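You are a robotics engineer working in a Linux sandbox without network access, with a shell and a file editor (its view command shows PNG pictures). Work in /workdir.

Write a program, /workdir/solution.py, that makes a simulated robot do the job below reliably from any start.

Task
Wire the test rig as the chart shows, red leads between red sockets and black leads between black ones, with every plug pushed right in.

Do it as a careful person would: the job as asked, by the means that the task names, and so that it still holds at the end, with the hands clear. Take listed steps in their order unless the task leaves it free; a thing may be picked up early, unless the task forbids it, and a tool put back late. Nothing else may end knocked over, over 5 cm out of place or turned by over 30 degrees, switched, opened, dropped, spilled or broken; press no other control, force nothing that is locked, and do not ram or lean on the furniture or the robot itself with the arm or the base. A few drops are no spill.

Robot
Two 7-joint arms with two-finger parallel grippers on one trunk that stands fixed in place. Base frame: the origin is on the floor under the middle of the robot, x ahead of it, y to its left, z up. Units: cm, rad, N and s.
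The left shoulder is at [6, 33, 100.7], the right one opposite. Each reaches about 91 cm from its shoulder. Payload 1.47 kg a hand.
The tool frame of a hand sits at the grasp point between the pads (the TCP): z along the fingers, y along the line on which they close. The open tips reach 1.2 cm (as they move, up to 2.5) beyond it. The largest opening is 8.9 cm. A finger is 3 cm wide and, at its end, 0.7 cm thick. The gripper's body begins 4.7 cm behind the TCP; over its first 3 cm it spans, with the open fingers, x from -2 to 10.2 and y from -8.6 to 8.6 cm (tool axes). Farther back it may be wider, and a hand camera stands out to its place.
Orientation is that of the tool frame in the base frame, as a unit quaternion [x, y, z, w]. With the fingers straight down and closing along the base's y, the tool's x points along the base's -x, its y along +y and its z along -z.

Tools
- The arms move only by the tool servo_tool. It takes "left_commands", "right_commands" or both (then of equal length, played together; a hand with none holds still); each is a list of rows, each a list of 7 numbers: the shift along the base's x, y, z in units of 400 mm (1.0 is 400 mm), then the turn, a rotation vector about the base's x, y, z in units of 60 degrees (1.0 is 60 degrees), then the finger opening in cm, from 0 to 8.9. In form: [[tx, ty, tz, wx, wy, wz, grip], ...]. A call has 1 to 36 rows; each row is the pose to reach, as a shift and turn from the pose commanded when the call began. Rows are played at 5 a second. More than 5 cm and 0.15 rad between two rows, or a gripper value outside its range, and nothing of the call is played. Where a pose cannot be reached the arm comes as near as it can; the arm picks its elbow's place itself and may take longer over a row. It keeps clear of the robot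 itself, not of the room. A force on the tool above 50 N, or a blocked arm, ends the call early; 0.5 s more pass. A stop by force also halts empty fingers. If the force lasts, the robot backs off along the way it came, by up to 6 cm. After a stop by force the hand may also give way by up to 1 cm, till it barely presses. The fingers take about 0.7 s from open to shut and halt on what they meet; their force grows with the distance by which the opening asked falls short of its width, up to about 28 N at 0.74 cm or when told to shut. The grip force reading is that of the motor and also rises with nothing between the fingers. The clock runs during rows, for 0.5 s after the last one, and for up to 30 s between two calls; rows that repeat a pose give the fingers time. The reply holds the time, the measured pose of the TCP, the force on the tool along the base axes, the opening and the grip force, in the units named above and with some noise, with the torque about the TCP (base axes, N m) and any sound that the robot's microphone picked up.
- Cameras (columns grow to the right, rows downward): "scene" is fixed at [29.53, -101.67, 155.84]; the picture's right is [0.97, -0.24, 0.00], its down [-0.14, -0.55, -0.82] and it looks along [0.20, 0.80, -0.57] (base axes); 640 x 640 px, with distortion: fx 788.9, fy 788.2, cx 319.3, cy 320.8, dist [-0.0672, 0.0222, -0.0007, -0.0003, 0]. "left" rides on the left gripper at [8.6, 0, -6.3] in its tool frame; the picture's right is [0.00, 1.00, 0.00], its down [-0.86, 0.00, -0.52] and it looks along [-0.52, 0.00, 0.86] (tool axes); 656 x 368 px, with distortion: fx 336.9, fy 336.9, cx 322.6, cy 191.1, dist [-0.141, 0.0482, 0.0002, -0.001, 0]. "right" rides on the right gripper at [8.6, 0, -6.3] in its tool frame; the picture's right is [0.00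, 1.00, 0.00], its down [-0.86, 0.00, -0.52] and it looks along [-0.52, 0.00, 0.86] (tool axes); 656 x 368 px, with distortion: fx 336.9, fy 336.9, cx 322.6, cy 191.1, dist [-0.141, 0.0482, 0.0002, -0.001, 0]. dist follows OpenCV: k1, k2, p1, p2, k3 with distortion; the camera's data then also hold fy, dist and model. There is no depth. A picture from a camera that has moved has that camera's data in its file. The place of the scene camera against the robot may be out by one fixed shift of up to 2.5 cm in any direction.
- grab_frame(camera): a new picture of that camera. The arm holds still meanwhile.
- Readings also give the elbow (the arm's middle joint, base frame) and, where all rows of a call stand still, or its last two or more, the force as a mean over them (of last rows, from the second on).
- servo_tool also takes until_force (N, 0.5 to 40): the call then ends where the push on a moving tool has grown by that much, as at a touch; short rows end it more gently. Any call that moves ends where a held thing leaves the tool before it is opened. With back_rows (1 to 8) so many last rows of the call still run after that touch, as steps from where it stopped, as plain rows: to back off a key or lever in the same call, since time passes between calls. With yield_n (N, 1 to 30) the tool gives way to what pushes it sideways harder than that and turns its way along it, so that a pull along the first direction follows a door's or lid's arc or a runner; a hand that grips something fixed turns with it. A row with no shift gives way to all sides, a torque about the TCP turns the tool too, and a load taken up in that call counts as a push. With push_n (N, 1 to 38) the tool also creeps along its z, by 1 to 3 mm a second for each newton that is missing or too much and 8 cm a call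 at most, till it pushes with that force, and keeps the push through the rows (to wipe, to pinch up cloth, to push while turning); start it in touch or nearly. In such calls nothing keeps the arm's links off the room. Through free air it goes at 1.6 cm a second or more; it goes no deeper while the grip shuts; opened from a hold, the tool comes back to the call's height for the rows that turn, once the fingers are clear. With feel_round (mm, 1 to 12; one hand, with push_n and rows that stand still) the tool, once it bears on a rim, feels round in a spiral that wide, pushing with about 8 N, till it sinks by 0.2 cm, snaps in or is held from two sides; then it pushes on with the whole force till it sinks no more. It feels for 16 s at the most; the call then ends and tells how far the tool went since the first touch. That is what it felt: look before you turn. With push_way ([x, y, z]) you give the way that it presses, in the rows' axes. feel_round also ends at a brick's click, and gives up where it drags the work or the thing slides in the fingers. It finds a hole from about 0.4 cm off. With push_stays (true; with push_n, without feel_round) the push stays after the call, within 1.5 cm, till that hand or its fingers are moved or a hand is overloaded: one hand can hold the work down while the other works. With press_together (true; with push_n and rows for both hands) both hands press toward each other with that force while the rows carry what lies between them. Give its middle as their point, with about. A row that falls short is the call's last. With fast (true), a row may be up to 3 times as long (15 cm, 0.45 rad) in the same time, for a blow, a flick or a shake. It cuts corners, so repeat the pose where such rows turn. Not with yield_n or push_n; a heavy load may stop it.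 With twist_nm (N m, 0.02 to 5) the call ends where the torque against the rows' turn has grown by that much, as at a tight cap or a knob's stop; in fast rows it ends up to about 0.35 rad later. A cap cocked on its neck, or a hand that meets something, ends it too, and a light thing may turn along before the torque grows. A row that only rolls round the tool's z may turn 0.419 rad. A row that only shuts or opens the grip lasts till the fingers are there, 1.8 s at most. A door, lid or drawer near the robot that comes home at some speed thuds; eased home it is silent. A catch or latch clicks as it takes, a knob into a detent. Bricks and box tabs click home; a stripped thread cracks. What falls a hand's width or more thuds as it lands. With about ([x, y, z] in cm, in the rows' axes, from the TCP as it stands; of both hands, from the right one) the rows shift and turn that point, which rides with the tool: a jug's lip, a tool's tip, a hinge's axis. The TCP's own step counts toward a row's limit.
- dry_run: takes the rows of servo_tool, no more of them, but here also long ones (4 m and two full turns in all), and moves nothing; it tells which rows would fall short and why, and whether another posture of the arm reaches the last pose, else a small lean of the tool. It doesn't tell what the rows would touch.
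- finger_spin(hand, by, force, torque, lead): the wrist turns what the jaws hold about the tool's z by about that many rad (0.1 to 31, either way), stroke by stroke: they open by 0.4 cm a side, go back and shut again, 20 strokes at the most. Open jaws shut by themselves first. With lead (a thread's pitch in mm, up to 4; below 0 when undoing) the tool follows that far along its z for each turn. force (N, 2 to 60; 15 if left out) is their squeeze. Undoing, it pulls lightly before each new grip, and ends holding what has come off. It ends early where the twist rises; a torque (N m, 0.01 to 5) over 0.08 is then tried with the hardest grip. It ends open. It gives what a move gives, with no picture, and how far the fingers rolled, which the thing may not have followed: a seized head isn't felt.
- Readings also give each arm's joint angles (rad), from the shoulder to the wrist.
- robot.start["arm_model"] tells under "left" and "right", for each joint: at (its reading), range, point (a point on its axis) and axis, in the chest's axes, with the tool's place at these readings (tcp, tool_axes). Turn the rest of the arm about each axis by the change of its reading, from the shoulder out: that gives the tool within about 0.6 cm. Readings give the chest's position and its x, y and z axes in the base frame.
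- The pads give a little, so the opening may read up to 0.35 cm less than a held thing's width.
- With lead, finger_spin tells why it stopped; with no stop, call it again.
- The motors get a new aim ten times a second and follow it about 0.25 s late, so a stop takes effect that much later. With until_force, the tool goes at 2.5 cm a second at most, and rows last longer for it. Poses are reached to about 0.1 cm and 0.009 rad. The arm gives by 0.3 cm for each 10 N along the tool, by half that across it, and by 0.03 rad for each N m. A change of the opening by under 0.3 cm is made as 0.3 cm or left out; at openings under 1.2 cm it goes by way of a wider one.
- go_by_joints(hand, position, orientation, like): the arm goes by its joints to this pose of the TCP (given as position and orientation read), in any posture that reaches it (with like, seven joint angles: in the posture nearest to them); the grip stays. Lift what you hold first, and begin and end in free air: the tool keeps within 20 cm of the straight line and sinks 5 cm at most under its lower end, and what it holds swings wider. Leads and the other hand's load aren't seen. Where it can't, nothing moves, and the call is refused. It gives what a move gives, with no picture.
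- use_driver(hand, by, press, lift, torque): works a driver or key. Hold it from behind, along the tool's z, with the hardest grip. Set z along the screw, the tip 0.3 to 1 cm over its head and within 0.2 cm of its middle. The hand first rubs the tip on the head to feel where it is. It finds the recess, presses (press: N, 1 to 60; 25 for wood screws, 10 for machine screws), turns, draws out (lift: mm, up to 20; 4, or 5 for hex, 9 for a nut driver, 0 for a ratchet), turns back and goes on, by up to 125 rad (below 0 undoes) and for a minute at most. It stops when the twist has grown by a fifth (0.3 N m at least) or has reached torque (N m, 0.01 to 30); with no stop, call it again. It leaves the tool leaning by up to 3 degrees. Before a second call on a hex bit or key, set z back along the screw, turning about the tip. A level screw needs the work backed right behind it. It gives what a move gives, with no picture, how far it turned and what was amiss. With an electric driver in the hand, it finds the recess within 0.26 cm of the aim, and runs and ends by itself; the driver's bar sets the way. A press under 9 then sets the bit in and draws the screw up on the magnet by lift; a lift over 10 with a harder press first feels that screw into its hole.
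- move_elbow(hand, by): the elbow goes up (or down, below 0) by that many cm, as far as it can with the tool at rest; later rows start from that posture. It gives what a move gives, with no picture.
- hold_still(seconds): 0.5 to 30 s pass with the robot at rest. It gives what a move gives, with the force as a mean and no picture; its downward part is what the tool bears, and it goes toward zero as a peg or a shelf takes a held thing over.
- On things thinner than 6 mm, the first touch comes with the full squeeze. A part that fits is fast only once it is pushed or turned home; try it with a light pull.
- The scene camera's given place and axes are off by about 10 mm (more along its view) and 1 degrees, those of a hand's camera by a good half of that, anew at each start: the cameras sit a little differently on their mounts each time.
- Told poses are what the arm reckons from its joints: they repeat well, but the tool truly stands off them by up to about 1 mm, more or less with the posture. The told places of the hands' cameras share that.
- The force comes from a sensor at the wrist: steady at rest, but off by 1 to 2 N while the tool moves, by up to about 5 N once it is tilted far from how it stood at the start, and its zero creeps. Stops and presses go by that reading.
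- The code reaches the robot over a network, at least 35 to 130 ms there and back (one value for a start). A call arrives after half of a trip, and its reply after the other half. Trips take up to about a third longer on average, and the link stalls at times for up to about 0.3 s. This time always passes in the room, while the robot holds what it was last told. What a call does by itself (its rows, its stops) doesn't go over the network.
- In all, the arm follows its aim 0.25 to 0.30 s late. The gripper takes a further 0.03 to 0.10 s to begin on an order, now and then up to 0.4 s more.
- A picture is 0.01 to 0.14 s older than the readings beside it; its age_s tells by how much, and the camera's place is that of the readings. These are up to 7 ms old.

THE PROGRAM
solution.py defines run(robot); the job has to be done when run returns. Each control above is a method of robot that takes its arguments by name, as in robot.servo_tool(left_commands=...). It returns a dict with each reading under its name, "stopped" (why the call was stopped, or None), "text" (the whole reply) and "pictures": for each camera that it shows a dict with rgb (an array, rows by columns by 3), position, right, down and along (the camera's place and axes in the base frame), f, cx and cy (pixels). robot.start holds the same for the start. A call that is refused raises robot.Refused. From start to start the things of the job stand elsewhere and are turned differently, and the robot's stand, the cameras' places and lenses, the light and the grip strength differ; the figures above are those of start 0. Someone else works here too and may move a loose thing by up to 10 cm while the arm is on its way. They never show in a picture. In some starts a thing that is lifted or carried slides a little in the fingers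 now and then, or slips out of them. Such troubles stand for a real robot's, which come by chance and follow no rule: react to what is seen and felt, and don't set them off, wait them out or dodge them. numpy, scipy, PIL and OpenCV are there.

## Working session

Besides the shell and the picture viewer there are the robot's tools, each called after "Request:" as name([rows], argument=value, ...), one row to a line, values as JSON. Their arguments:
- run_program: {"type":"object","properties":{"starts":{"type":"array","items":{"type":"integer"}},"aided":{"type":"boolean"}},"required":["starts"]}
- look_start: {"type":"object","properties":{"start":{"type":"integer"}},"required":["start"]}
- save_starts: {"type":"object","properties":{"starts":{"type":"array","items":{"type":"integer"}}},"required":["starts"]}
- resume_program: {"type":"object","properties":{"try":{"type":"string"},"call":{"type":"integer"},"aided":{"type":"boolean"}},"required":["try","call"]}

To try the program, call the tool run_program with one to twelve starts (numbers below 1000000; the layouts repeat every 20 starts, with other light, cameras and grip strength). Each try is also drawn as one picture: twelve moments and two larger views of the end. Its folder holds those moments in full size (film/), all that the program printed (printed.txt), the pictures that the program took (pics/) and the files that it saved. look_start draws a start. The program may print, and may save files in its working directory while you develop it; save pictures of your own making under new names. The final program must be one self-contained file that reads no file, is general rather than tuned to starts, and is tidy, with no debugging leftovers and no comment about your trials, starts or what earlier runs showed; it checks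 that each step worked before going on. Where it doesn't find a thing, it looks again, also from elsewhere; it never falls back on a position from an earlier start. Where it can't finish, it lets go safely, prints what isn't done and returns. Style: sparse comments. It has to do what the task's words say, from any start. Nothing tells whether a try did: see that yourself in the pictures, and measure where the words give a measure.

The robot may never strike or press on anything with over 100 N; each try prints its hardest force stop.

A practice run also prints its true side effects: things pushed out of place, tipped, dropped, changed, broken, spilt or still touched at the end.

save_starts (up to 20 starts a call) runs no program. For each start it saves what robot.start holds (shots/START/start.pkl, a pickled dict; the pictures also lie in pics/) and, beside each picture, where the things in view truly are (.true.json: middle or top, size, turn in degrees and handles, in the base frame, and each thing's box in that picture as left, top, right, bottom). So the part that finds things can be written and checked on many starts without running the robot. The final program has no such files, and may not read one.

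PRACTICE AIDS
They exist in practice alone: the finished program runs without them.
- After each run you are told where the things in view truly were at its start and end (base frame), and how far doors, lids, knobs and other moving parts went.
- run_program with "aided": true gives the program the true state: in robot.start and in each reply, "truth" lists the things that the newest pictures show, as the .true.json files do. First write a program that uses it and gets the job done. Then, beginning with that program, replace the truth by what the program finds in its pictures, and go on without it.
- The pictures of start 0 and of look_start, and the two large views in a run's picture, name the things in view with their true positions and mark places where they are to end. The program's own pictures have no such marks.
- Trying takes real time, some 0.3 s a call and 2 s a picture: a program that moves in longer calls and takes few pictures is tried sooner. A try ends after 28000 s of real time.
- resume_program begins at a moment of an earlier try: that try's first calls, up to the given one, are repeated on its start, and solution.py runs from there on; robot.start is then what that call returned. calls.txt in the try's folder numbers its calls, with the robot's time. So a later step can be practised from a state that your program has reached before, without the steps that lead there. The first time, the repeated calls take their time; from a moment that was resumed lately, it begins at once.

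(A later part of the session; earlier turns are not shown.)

View /workdir/v/a.png

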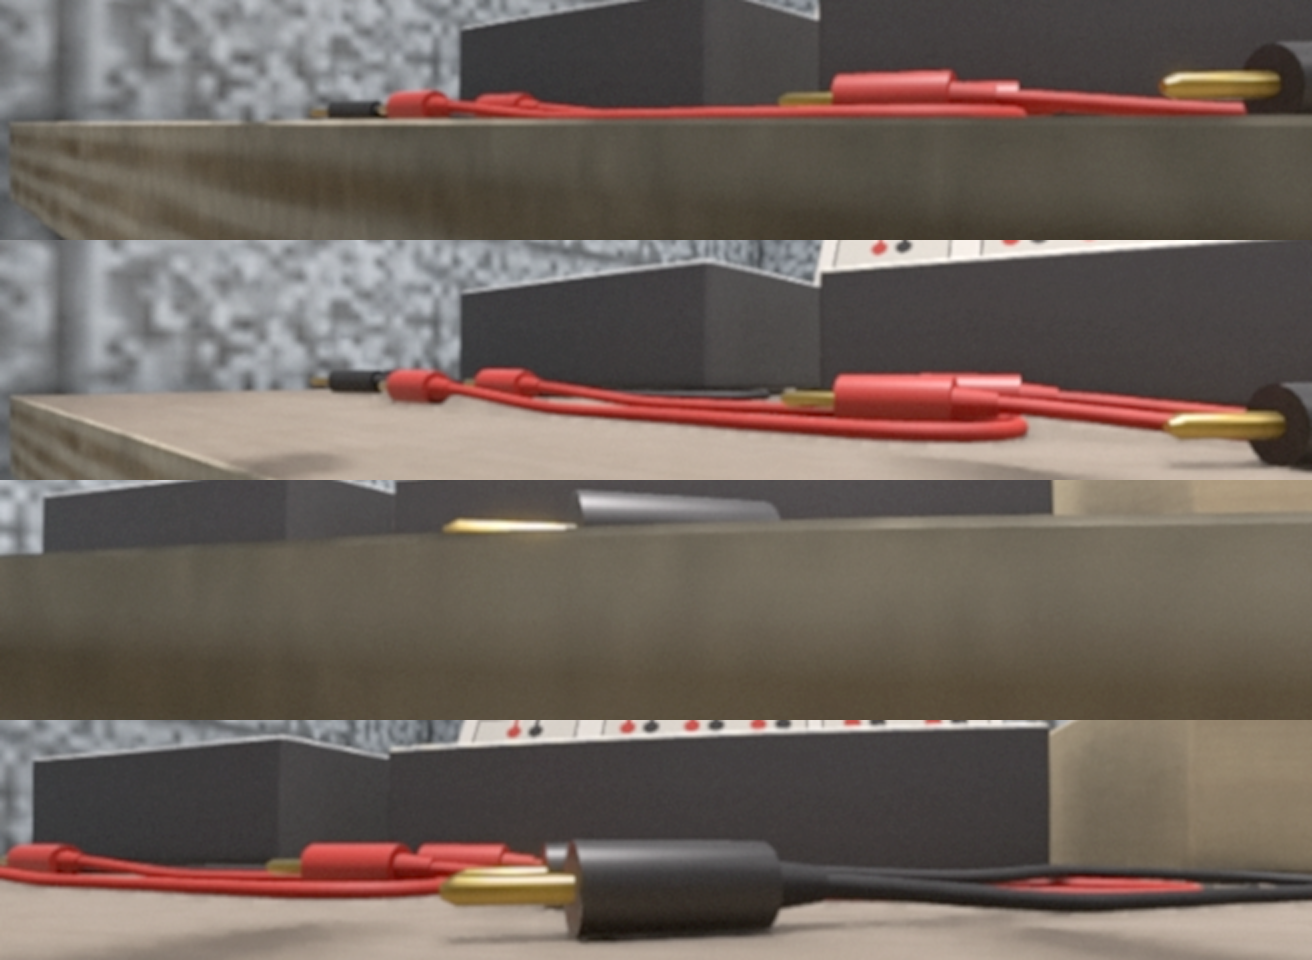

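```bash
cd /workdir; wc -l src/*; cat dev/build.sh; cat src/80_job.py
```

```text
    88 src/10_geometry.py
   100 src/20_kinematics.py
    85 src/30_camera.py
   100 src/40_sockets.py
   177 src/50_world.py
   246 src/55_leads.py
   228 src/57_pairing.py
   236 src/60_arm.py
   356 src/70_plan.py
   499 src/80_job.py
  2115 total
#!/bin/sh
cd /workdir; cat src/*.py dev/devwrap.py > solution.py; python3 -m py_compile solution.py && echo built
# ---------------------------------------------------------------- the job

MAX_SETBACKS = 18


class Job:
    def __init__(self, robot):
        self.robot, self.readings, self.heard_snap = robot, dict(robot.start), False
        self.world = World()
        self.arms = {hand: Arm(self, hand) for hand in HANDS}
        self.left, self.right = self.arms["left"], self.arms["right"]
        self.left.other, self.right.other = self.right, self.left
        # Until the wall has been seen, only the room that the left arm already takes is known to be free.
        self.world.wall = float(max((self.left.kin.balls(self.left.q, WIDE)[0, :, 1] + BALL_RADII).max(), 47.0))
        self.leads = {colour: Leads(colour, self.world) for colour in COLOURS}
        self.setbacks = {task: 0 for task in itertools.product(CHART[::-1], COLOURS)}
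        self.busy, self.task, self.focus = self.left, next(iter(self.setbacks)), 0.0
        self.failed, self.doubts, self.searches, self.shifts = [], [], 0, 0

    def call(self, name, **arguments):
        reply = getattr(self.robot, name)(**arguments)
        self.readings.update(reply)
        self.heard_snap |= any(line.startswith("heard") and "snap" in line for line in reply["text"].splitlines())
        return reply

    def use(self, arm):
        arm.other.park()
        self.busy = arm
        return arm

    def arm_choices(self):
        return sorted(((arm, 0.4 * (arm is not self.busy) + arm.mishaps) for arm in self.arms.values()),
                      key=lambda choice: choice[1])

    def plugs(self):
        return [plug for leads in self.leads.values() for plug in leads.loose + list(leads.seated.values())]

    def middle(self, link):
        return np.mean([self.world.sockets[key][1] for key in itertools.product(link, COLOURS)])

    # ------------------------------------------------------------ looking

    def look_round(self, y, variant=0, arm=None):
        """Four pictures of the sockets and the bench before them, round one place along the row."""
        world = self.world
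        dx, dy = ((0, 0), (4, -11), (-4, 11), (-9, 0), (9, 0), (0, -24), (0, 24))[variant % 7]
        y = min(y + dy, world.wall - 27)
        if arm is None:
            arm = self.busy if abs(y - self.busy.kin.shoulder[1]) < 42 else self.busy.other
        self.use(arm).set_grip(WIDE)
        side = 1 if arm.pose[0][1] > y else -1
        views = [arm.look_from([world.row + dx - back, y + side * aside, world.bench + 37],
                               [world.row + dx - aim, y + side * aside * 0.7, world.bench])
                 for back, aim, aside in ((20, 10, 9), (4, 11, 9), (4, 11, -9), (20, 12, -9))]
        return [view for view in views if view is not None]

    def find_sockets(self):
        """Find the sockets and calibrate both hand cameras on them; returns the pictures taken."""
        world, top = self.world, self.world.bench + 6.7
        views = [View(self.robot.start["pictures"][hand], arm.mount, hand, arm.grip) for hand, arm in self.arms.items()]
        first = [view.at_height(pixels, top)[0, 0] for view in views for pixels in find_pairs(view, top)]
        if first:
            world.row = float(np.median(first))
        for arm in self.arms.values():
            arm.move(np.r_[arm.pose[0][:2], max(arm.pose[0][2], top + 26)], grip=WIDE)
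        for variant in range(6):
            views += self.look_round(-16, variant, self.right) + self.look_round(22, variant, self.left)
            pairs = match_pairs(views, top)
            if len(pairs) == len(PORTS):
                break
            world.row = float(np.median([places[0, 0] for places, _ in pairs])) if pairs else 45.0 + 7 * variant
            views = views[-8:] if len(pairs) > len(PORTS) else views
        else:
            raise Trouble(f"{len(pairs)} socket pairs were found instead of {len(PORTS)}.")
        sockets, sightings = {}, []
        for port, (places, seen) in zip(PORTS, pairs):
            for k, colour in enumerate(COLOURS):
                sockets[port, colour] = places[k]
                sightings += [(view, (port, colour), pixels[k]) for view, pixels in seen]
        adjust(sockets, sightings, {hand: arm.mount for hand, arm in self.arms.items()})
        for view in views:
            view.place(view.mount)
        world.set_rig(sockets, views)
        return views

    def survey(self):
        world, views = self.world, self.find_sockets()
        amplifier = world.units[0]
        world.wall = max(world.wall, amplifier.middle[1] + amplifier.high[1])
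        wall = find_wall(views, world)
        if wall is None:
            view = self.left.look_from([world.row - 14, world.wall - 18, world.bench + 37],
                                       [world.row - 14, world.wall - 5, world.bench])
            wall = view and find_wall([view], world)
        if wall is not None:
            world.wall = wall - 0.5
        dev("survey", self, wall)
        self.take_in(views)

    def take_in(self, views):
        if len(views) < 2:
            return
        self.world.track(views, self.world.units)
        for view in views:
            add_maps(view, self.world)
        for leads in self.leads.values():
            leads.update(views)
        cords = [plug.cord for plug in self.plugs() if plug.port and plug.cord is not None]
        self.world.arches = np.concatenate([np.zeros((0, 3))] + cords)
        for red, black in itertools.product(*(self.leads[colour].free_leads() for colour in COLOURS)):
            if red[0].cord is not None and black[0].cord is not None:
                votes = lies_over(views, self.world, red[0].cord, black[0].cord)
                if votes:
                    top, bottom = (red, black) if votes > 0 else (black, red)
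                    for plug in top + bottom:
                        plug.under = (plug.under - set(bottom)) | (set(top) if plug in bottom else set())
        dev("seen", self, views)

    # ------------------------------------------------------------ handling a plug

    def look_closer(self, arm, plug, grasp):
        """Check from close by that the plug is still there, and refine its place."""
        views = [arm.look()]
        if arm.move(grasp.p + 3.5 * grasp.retreat, grasp.R, until_force=4):
            raise Trouble("something is in the way over a plug")
        views.append(arm.look())
        for view in views:
            add_maps(view, self.world)
        near = fit_plug(views, self.world, plug.colour, plug.centre, plug.axis, 0.4)
        dev("near", plug, near)
        if near is None and grasp.kind == "ends":
            return
        if near is None or not plug.refine(near, views[1].p, self.world.bench):
            self.doubts.append(plug.centre)
            self.leads[plug.colour].forget(plug)
            raise Trouble("a plug is no longer where it was seen")
        grasp.follow(plug)

    def close_on(self, arm, grasp):
        room = min(grasp.tip_room(self.world), 0.45 if grasp.kind == "ends" else 1.0)
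        feel = room < 0.7 and grasp.retreat[2] > 0.8
        way = interpolate([arm.pose, (grasp.p + 2.2 * grasp.retreat, grasp.R), (grasp.p + 0.9 * grasp.retreat, grasp.R)])
        way += interpolate([way[-1], (grasp.p - (room + 0.35) * feel * grasp.retreat, grasp.R)], 0.25)
        touched = arm.play(way, until_force=3)
        short = (arm.pose[0] - grasp.p) @ grasp.retreat
        dev("touch", touched, short, room, feel)
        if touched and short > grasp.slack:
            raise Trouble("the fingers met something on their way to a plug")
        if touched or feel:
            arm.move(arm.pose[0] + (0.08 if touched else 0.2) * grasp.retreat)
        arm.set_grip(0)
        if not grasp.holds(arm.width):
            raise Trouble(f"the fingers closed to {arm.width:.1f} cm, which is not the width of the {grasp.kind}")
        grasp.settle(arm.pose)

    def take(self, plug, plan):
        arm, grasp = self.use(plan.arm), plan.grasp
        arm.set_grip(grasp.opening)
        if not arm.take_posture(plan.posture):
            arm.mishaps += 0.5
            arm.bad_postures.append(plan.posture)
            raise Trouble("the arm found no way to a plug")
        standing = grasp.kind != "cord" and self.world.socket_under(plug) is not None
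        try:
            if grasp.kind != "cord" and not standing:
                self.look_closer(arm, plug, grasp)
            self.close_on(arm, grasp)
        except Trouble:
            self.failed.append((grasp.p, grasp.R))
            self.let_go(arm, grasp)
            raise
        if standing:
            arm.move(arm.pose[0] + 2 * UP, step=0.4, until_force=14)

    def let_go(self, arm, grasp):
        arm.set_grip(grasp.opening)
        p, R = arm.pose
        if p[2] < self.world.bench + 12:
            arm.move(p + 5 * unit(UP - 2 * R[:, 2]), until_force=5)

    def route_to_bench(self, arm, grasp, plug, aim):
        others = [other for other in self.plugs() if other not in (plug, plug.mate)]
        if plug.mate is not None:
            others.append(Plug(plug.colour, plug.mate.centre, plug.mate.axis))
            others[-1].cord = None if plug.mate.cord is None else plug.mate.cord[:18]
        clutter = clutter_near(plug, others, self.world.bench, arm.pose[0], 45)
        anchor = next((end for end in (plug, plug.mate) if end is not None and end.port), None)
        routes = ways_to_bench(self.world, grasp, arm.pose, clutter, anchor, aim)[:120]
        safe = (route for route in routes if arm.end_of(interpolate([arm.pose] + route), 0.1) is not None)
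        return next((route for route in itertools.islice(safe, 6) if arm.can_follow(route)), None)

    def lay_down(self, arm, grasp, plug, aim=None, way_back=()):
        """Put what the hand holds down on open bench, going as far along `way_back` as that needs."""
        for waypoint in [None, *way_back]:
            if waypoint is not None:
                arm.feel_through([waypoint], 6)
            if arm.width < 0.1:
                break
            route = self.route_to_bench(arm, grasp, plug, aim)
            dev("lay", route and route[-1][0])
            if route is not None and not arm.feel_through(route, 6):
                break
        if arm.width > 0.1:
            p, R = arm.pose
            drop = min((p + R @ grasp.centre)[2] - PIN_R, lowest_finger((p, R)) - 0.15) - self.world.bench
            way = interpolate([(p, R), (p - drop * UP, R)], 0.25)
            while len(way) > 1 and arm.end_of(way, -1) is None:
                way.pop()
            arm.play(way, until_force=3)
            if grasp.kind != "cord":
                plug.centre, plug.axis = arm.pose[0] + arm.pose[1] @ grasp.centre, arm.pose[1] @ grasp.axis
        self.let_go(arm, grasp)

    def line_up(self, arm, grasp, key, yaw, least_clarity):
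        """Measure the held plug and the hole in one picture; returns the hole's place and whether it is in sight."""
        for _ in range(4):
            if not grasp.holds(arm.width):
                raise Trouble("a plug slipped out of the fingers")
            view, before, socket = arm.look(), grasp.tip, self.world.sockets[key]
            centre, axis, clear = fit_held(view, arm.pose, grasp.centre, grasp.axis)
            tilt = np.arccos(min(1.0, axis @ grasp.axis))
            hole, plain = find_hole(view, socket)
            dev("held", centre - grasp.centre, axis, tilt, clear, hole - socket, plain)
            if clear.sum() < least_clarity + 2 * tilt:
                centre, axis, tilt = grasp.centre, grasp.axis, 0.0
            grasp.centre, grasp.axis = centre, axis
            moved = plain < 0.75 and self.world.track([view], [self.world.unit_of(key)])
            if norm(grasp.tip - before) < 0.25 and tilt < 0.1 and not moved:
                return (socket, False) if plain < 0.75 else (hole, True)
            way = [grasp.hover(self.world.sockets[key], yaw), grasp.over(self.world.sockets[key], yaw, -PIN_L)]
            if tilt >= 0.1 and not (-0.1 < axis[2] < 0.55 and arm.end_of(interpolate([arm.pose] + way), -0.5) is not None):
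                raise Trouble("a plug has turned too far in the fingers")
            if arm.feel_through(way[:1]):
                raise Trouble("the hand met something over a socket")
        raise Trouble("the plug does not stay still in the fingers")

    def regrip(self, arm, grasp, hole, depth):
        """Take a fresh hold, well clear of the top, of a plug that stands part way in its socket."""
        arm.set_grip(RELEASE)
        p, R = arm.pose
        centre = np.r_[(p + R @ grasp.tip)[:2], hole[2] - min(depth, PIN_L - 0.3) + REACH]
        arm.move(p + max(0.2, hole[2] + 1.0 - lowest_finger(arm.pose)) * UP)
        arm.set_grip(0)
        p, R = arm.pose
        grasp.centre, grasp.axis = (centre - p) @ R * [1, 0, 1], unit(-UP @ R * [1, 0, 1])
        if not grasp.holds(arm.width):
            raise Trouble("the fingers missed a plug that stands in its socket")

    def push_home(self, arm, grasp, hole, yaw):
        """Lower the pin into the hole and push; returns how deep it went, and whether it snapped in."""
        # Coming down the line of sight makes up for the one thing that the picture can't tell.
        way = interpolate([arm.pose, grasp.sighting(hole, yaw, 2.0), grasp.sighting(hole, yaw, 0.7)], 1.0)
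        way += interpolate([way[-1], grasp.sighting(hole, yaw, 0.05), grasp.over(hole, yaw, -PIN_L - 0.4)], 0.2)
        self.heard_snap = False
        arm.play(way, until_force=4)
        dev("first", arm.pose[0] - grasp.over(hole, yaw, 0)[0])
        if grasp.depth(arm.pose, hole) > -0.6:
            arm.play([arm.pose] * 8, push_n=22, push_way=(-UP).tolist(), feel_round=5,
                     about=(arm.pose[1] @ grasp.tip + PIN_L / 2 * UP).tolist())
        dev("pushed", arm, grasp.depth(arm.pose, hole), self.heard_snap)
        return grasp.depth(arm.pose, hole), self.heard_snap

    def sweep(self, arm, grasp, key, yaw, angle):
        """Brush cords off a socket with the tip of the pin; one under the barrel keeps the plug from going home."""
        floor, R = np.inf, arm.pose[1]
        for start, end in strokes(self.world, grasp, key, yaw, angle):
            if not arm.feel_through([(start + 2 * UP, R), (start + 0.7 * UP, R)], 4):
                arm.move(start - 0.5 * UP, step=0.15, until_force=2.5)
                floor = min(floor, arm.pose[0][2])
                line = [(np.r_[p[:2], floor], R) for p in (start + 0.6 * unit(end - start), end)]
                arm.play(interpolate([arm.pose] + line, 0.45), until_force=3)
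                dev("stroke", end - start, floor - start[2], norm(arm.pose[0] - start))
                # Rising from the stroke's end could hook a cord that the fingers have slid under.
                arm.move(np.r_[start[:2], floor + 0.3], step=1.0, until_force=6)
            arm.feel_through([(start + 2 * UP, R)])

    def insert(self, arm, grasp, key, yaw):
        for attempt, angle in enumerate((0, 0.8, -0.5, None)):
            hole, in_sight = self.line_up(arm, grasp, key, yaw, 0.9 if attempt % 2 else 1.25)
            depth, snapped = self.push_home(arm, grasp, hole, yaw)
            if depth > 0.7:
                if snapped:
                    return
                self.regrip(arm, grasp, hole, depth)
            arm.move(arm.pose[0] + (2 + np.clip(depth, -1, PIN_L)) * UP, step=0.5, until_force=14)
            if angle is not None and (depth > 0.7 or not in_sight):
                self.sweep(arm, grasp, key, yaw, angle)
            if arm.feel_through([grasp.hover(self.world.sockets[key], yaw)]):
                break
        raise Trouble("a plug did not go home")

    def choose_way(self, arm, grasp, key):
        """The best way on from where the arm now stands that its controller, too, can follow."""
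        ways = ways_to_socket(self.world, grasp, key)
        if ways:
            paths = [interpolate([arm.pose] + way.route + way.finish, 5.0, 0.2) for way in ways]
            cost = simulate(arm, [arm.q] * len(ways), paths) + [way.cost for way in ways]
            for i in np.argsort(cost)[:8]:
                dev("way", cost[i], ways[i].yaw, len(ways[i].route))
                if np.isfinite(cost[i]) and arm.can_follow(ways[i].route + ways[i].finish[:2]):
                    return ways[i]
        return None

    def plug_in(self, plug, port, plan):
        arm, grasp, key = plan.arm, plan.grasp, (port, plug.colour)
        dev("plan", plug, port, plan)
        self.take(plug, plan)
        way, way_back = self.choose_way(arm, grasp, key), []
        try:
            if way is None:
                arm.bad_postures.append(plan.posture)
                raise Trouble("the arm has no way from a plug to its socket")
            for waypoint in way.route:
                stopped = arm.feel_through([waypoint])
                if stopped:
                    arm.mishaps += 0.5
                    raise Trouble(f"a plug could not be carried to its socket ({stopped})")
                way_back.insert(0, waypoint)
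            self.insert(arm, grasp, key, way.yaw)
        except Trouble:
            self.failed.append((grasp.p, grasp.R))
            self.lay_down(arm, grasp, plug, self.handy_place(port), way_back or grasp.way_back())
            raise
        self.leads[plug.colour].seat(plug, port)
        arm.set_grip(RELEASE)
        arm.feel_through(way_out(arm.pose, way.yaw), 4)
        self.failed, self.searches, self.shifts = [], 0, 0
        for arm in self.arms.values():
            arm.mishaps, arm.bad_postures = 0, []

    def handy_place(self, port):
        """Where along the bench a plug for this port is best laid; near the shoulders, only the middle is handy."""
        socket = self.world.sockets[port, "red"]
        return socket[1] * (0.4 if socket[0] < 56 else 0.7)

    # ------------------------------------------------------------ the order of work

    def grasps_of(self, plug, least_contact=1.0):
        return barrel_grasps(self.world, plug, self.plugs(), self.failed, least_contact)

    def plan_insertion(self, plug, port):
        grasps = self.grasps_of(plug)[:4]
        for lean in (0.28, 0.4):
            grasps += barrel_grasps(self.world, plug, self.plugs(), self.failed, 0.9, [lean])[:1]
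        return best_plan(self.arm_choices(), cheapest(grasps),
                         lambda grasp: ways_to_socket(self.world, grasp, (port, plug.colour)))

    def plan_shift(self, plug):
        """How to draw a plug into the open by any hold; of a seated plug, its lead's loose end."""
        near = (self.world, plug, self.plugs(), self.failed)
        grasps = cord_grasps(*near)[:4]
        if not plug.port:
            grasps += self.grasps_of(plug, 0.6)[:2] + end_grasps(*near)[:6]
            if plug.mate is not None and plug.mate.port:
                grasps += cord_grasps(self.world, plug.mate, *near[2:])[:2]
        return best_plan(self.arm_choices(), cheapest(grasps),
                         lambda grasp: [Way(0, 0, [(grasp.p + 2 * grasp.retreat, grasp.R)],
                                            [(grasp.p + 3 * grasp.retreat + 5 * UP, grasp.R)])])

    def shift(self, plug, plan, aim=None):
        dev("shift", plug, plan)
        self.shifts += 1
        self.take(plug, plan)
        self.lay_down(plan.arm, plan.grasp, plug, aim, plan.grasp.way_back())
        if plan.grasp.kind == "cord":
            self.leads[plug.colour].forget(plug.mate if plug.port else plug)

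    def advance(self, choices):
        """Take the best of (cost, link, plug, port): put the plug in, or first move it to where it can be taken."""
        best, shift_plans = (np.inf,), {}
        for cost, link, plug, port in sorted(choices, key=lambda choice: choice[0]):
            if best[0] < cost + 1.5:
                break
            plan = self.plan_insertion(plug, port)
            dev("option", cost, plug, port, plan)
            if plan is not None and cost + plan.cost < best[0]:
                best = (cost + plan.cost, link, plug, port, plan, False)
            strain = 6.5 if plan is None else plan.cost - plan.grasp.cost
            cost += 1.3 + 1.5 * min(self.shifts, 2) + min(strain, 6.5)
            if cost < best[0] and plug not in shift_plans:
                plan = shift_plans[plug] = self.plan_shift(plug)
                if plan is not None and cost + plan.grasp.cost < best[0]:
                    best = (cost + plan.grasp.cost, link, plug, port, plan, True)
        if len(best) == 1:
            self.doubts += [plug.centre for plug in shift_plans]
            raise Missing("no way was found to take a plug")
        _, link, plug, port, plan, shift_first = best
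        self.task, self.focus = (link, plug.colour), 0.5 * (plug.centre[1] + self.middle(link))
        if shift_first:
            out_of_reach = plan.grasp.kind == "barrel" and self.world.rig_distance(plug.centre) > 3
            aim = self.handy_place(port) if out_of_reach or self.shifts else None
            self.focus = plug.centre[1] - 4 if aim is None else 0.5 * (aim + plug.centre[1])
            self.setbacks[self.task] += 0.5
            self.shift(plug, plan, aim)
        else:
            self.plug_in(plug, port, plan)

    def finish_lead(self, link, end):
        self.task, self.focus = (link, end.colour), self.middle(link) + 4
        if end.mate is not None and (end.surety > 0.7 or self.searches > 2):
            self.advance([(0, link, end.mate, PARTNER[end.port])])
            return
        plan = self.plan_shift(end) if self.searches and self.searches % 2 == 0 else None
        if plan is None:
            raise Missing(f"the other end of a {end.colour} lead was not found")
        self.searches += 1
        self.setbacks[self.task] += 1
        self.shift(end, plan)

    def beginnings(self, leads):
        """Ways to begin a lead of one colour, as (cost, link, plug, port)."""
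        world = self.world
        links = [link for link in CHART if not any(port in leads.seated for port in link)]
        groups = leads.free_leads()

        def doubt(group):
            return 4 * (len(group) == 1) + sum(8 * max(0, 0.8 - plug.score)
                                               + sum(norm(plug.centre - spot) < 1.5 for spot in self.doubts)
                                               for plug in group)

        def misfit(link, group):
            return (np.mean([plug.centre[1] for plug in group]) - self.middle(link) - 10) ** 2 + 1000 * doubt(group)

        count = min(len(links), len(groups))
        matches = min((list(zip(some, others)) for some in itertools.combinations(links, count)
                       for others in itertools.permutations(groups, count)),
                      key=lambda match: sum(misfit(*pair) for pair in match))
        for link, group in matches:
            setbacks = self.setbacks[link, leads.colour]
            gaps = [float(world.rig_distance(plug.centre)) for plug in group]
            covered = any(top.port is None for plug in group for top in plug.under)
            # From right to left, the finished leads hang clear of the plugs that are still to be taken.
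            cost = 2.5 * CHART[::-1].index(link) + 4 * covered + 0.08 * min(*gaps, 15) + 0.3 * setbacks + doubt(group)
            # Close to the shoulder, a hand reaches OUT only from the right, so the red plug has to go in first.
            if "OUT" in link and leads.colour == "black" and "OUT" not in self.leads["red"].seated:
                cost += 3 + 4 * (world.sockets["OUT", "red"][0] < 56)
            for plug, gap in zip(group, gaps) if setbacks < MAX_SETBACKS else ():
                later = 0.5 * (gap > min(gaps))
                if plug.mate is not None:
                    # The cord will draw the second plug toward the rig.
                    drawn = Plug(plug.colour, plug.mate.centre + 2.5 * AHEAD, plug.mate.axis)
                    later += min([3.2] + [grasp.cost for grasp in barrel_grasps(world, drawn, [], [])])
                yield cost + later, link, plug, link[1]
                yield cost + later + 1.2, link, plug, link[0]

    def undone(self):
        return [(link, colour) for link, colour in self.setbacks
                if not all(port in self.leads[colour].seated for port in link)]

    def to_do(self):
        return [task for task in self.undone() if self.setbacks[task] < MAX_SETBACKS]

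    def step(self):
        for link, colour in self.to_do():
            for port in link:
                if port in self.leads[colour].seated:
                    return self.finish_lead(link, self.leads[colour].seated[port])
        self.task = self.to_do()[0]
        self.focus = self.middle(self.task[0]) + 6
        choices = [choice for leads in self.leads.values() for choice in self.beginnings(leads)]
        if not choices:
            raise Missing("no free lead was found")
        return self.advance(choices)

    def withdraw(self):
        for arm in (self.busy, self.busy.other):
            arm.set_grip(max(arm.grip, RELEASE))
            arm.get_clear()
            arm.park()

    def work(self):
        self.survey()
        while self.to_do():
            variant = 0
            try:
                self.step()
            except Trouble as trouble:
                print(f"{'-'.join(self.task[0])}, {self.task[1]}: {trouble}")
                self.setbacks[self.task] += 1
                if isinstance(trouble, Missing):
                    self.searches += 1
                    variant = self.searches - 1
            self.busy.get_clear()
            self.take_in(self.look_round(self.focus, variant))
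            if not self.to_do():
                for link in CHART[::2]:
                    self.take_in(self.look_round(self.middle(link)))


def run(robot):
    job = Job(robot)
    try:
        job.work()
    except (Trouble, robot.Refused) as trouble:
        print(trouble)
    finally:
        job.withdraw()
    for link, colour in job.undone():
        print(f"Not done: the {colour} lead from {link[0]} to {link[1]}.")
```

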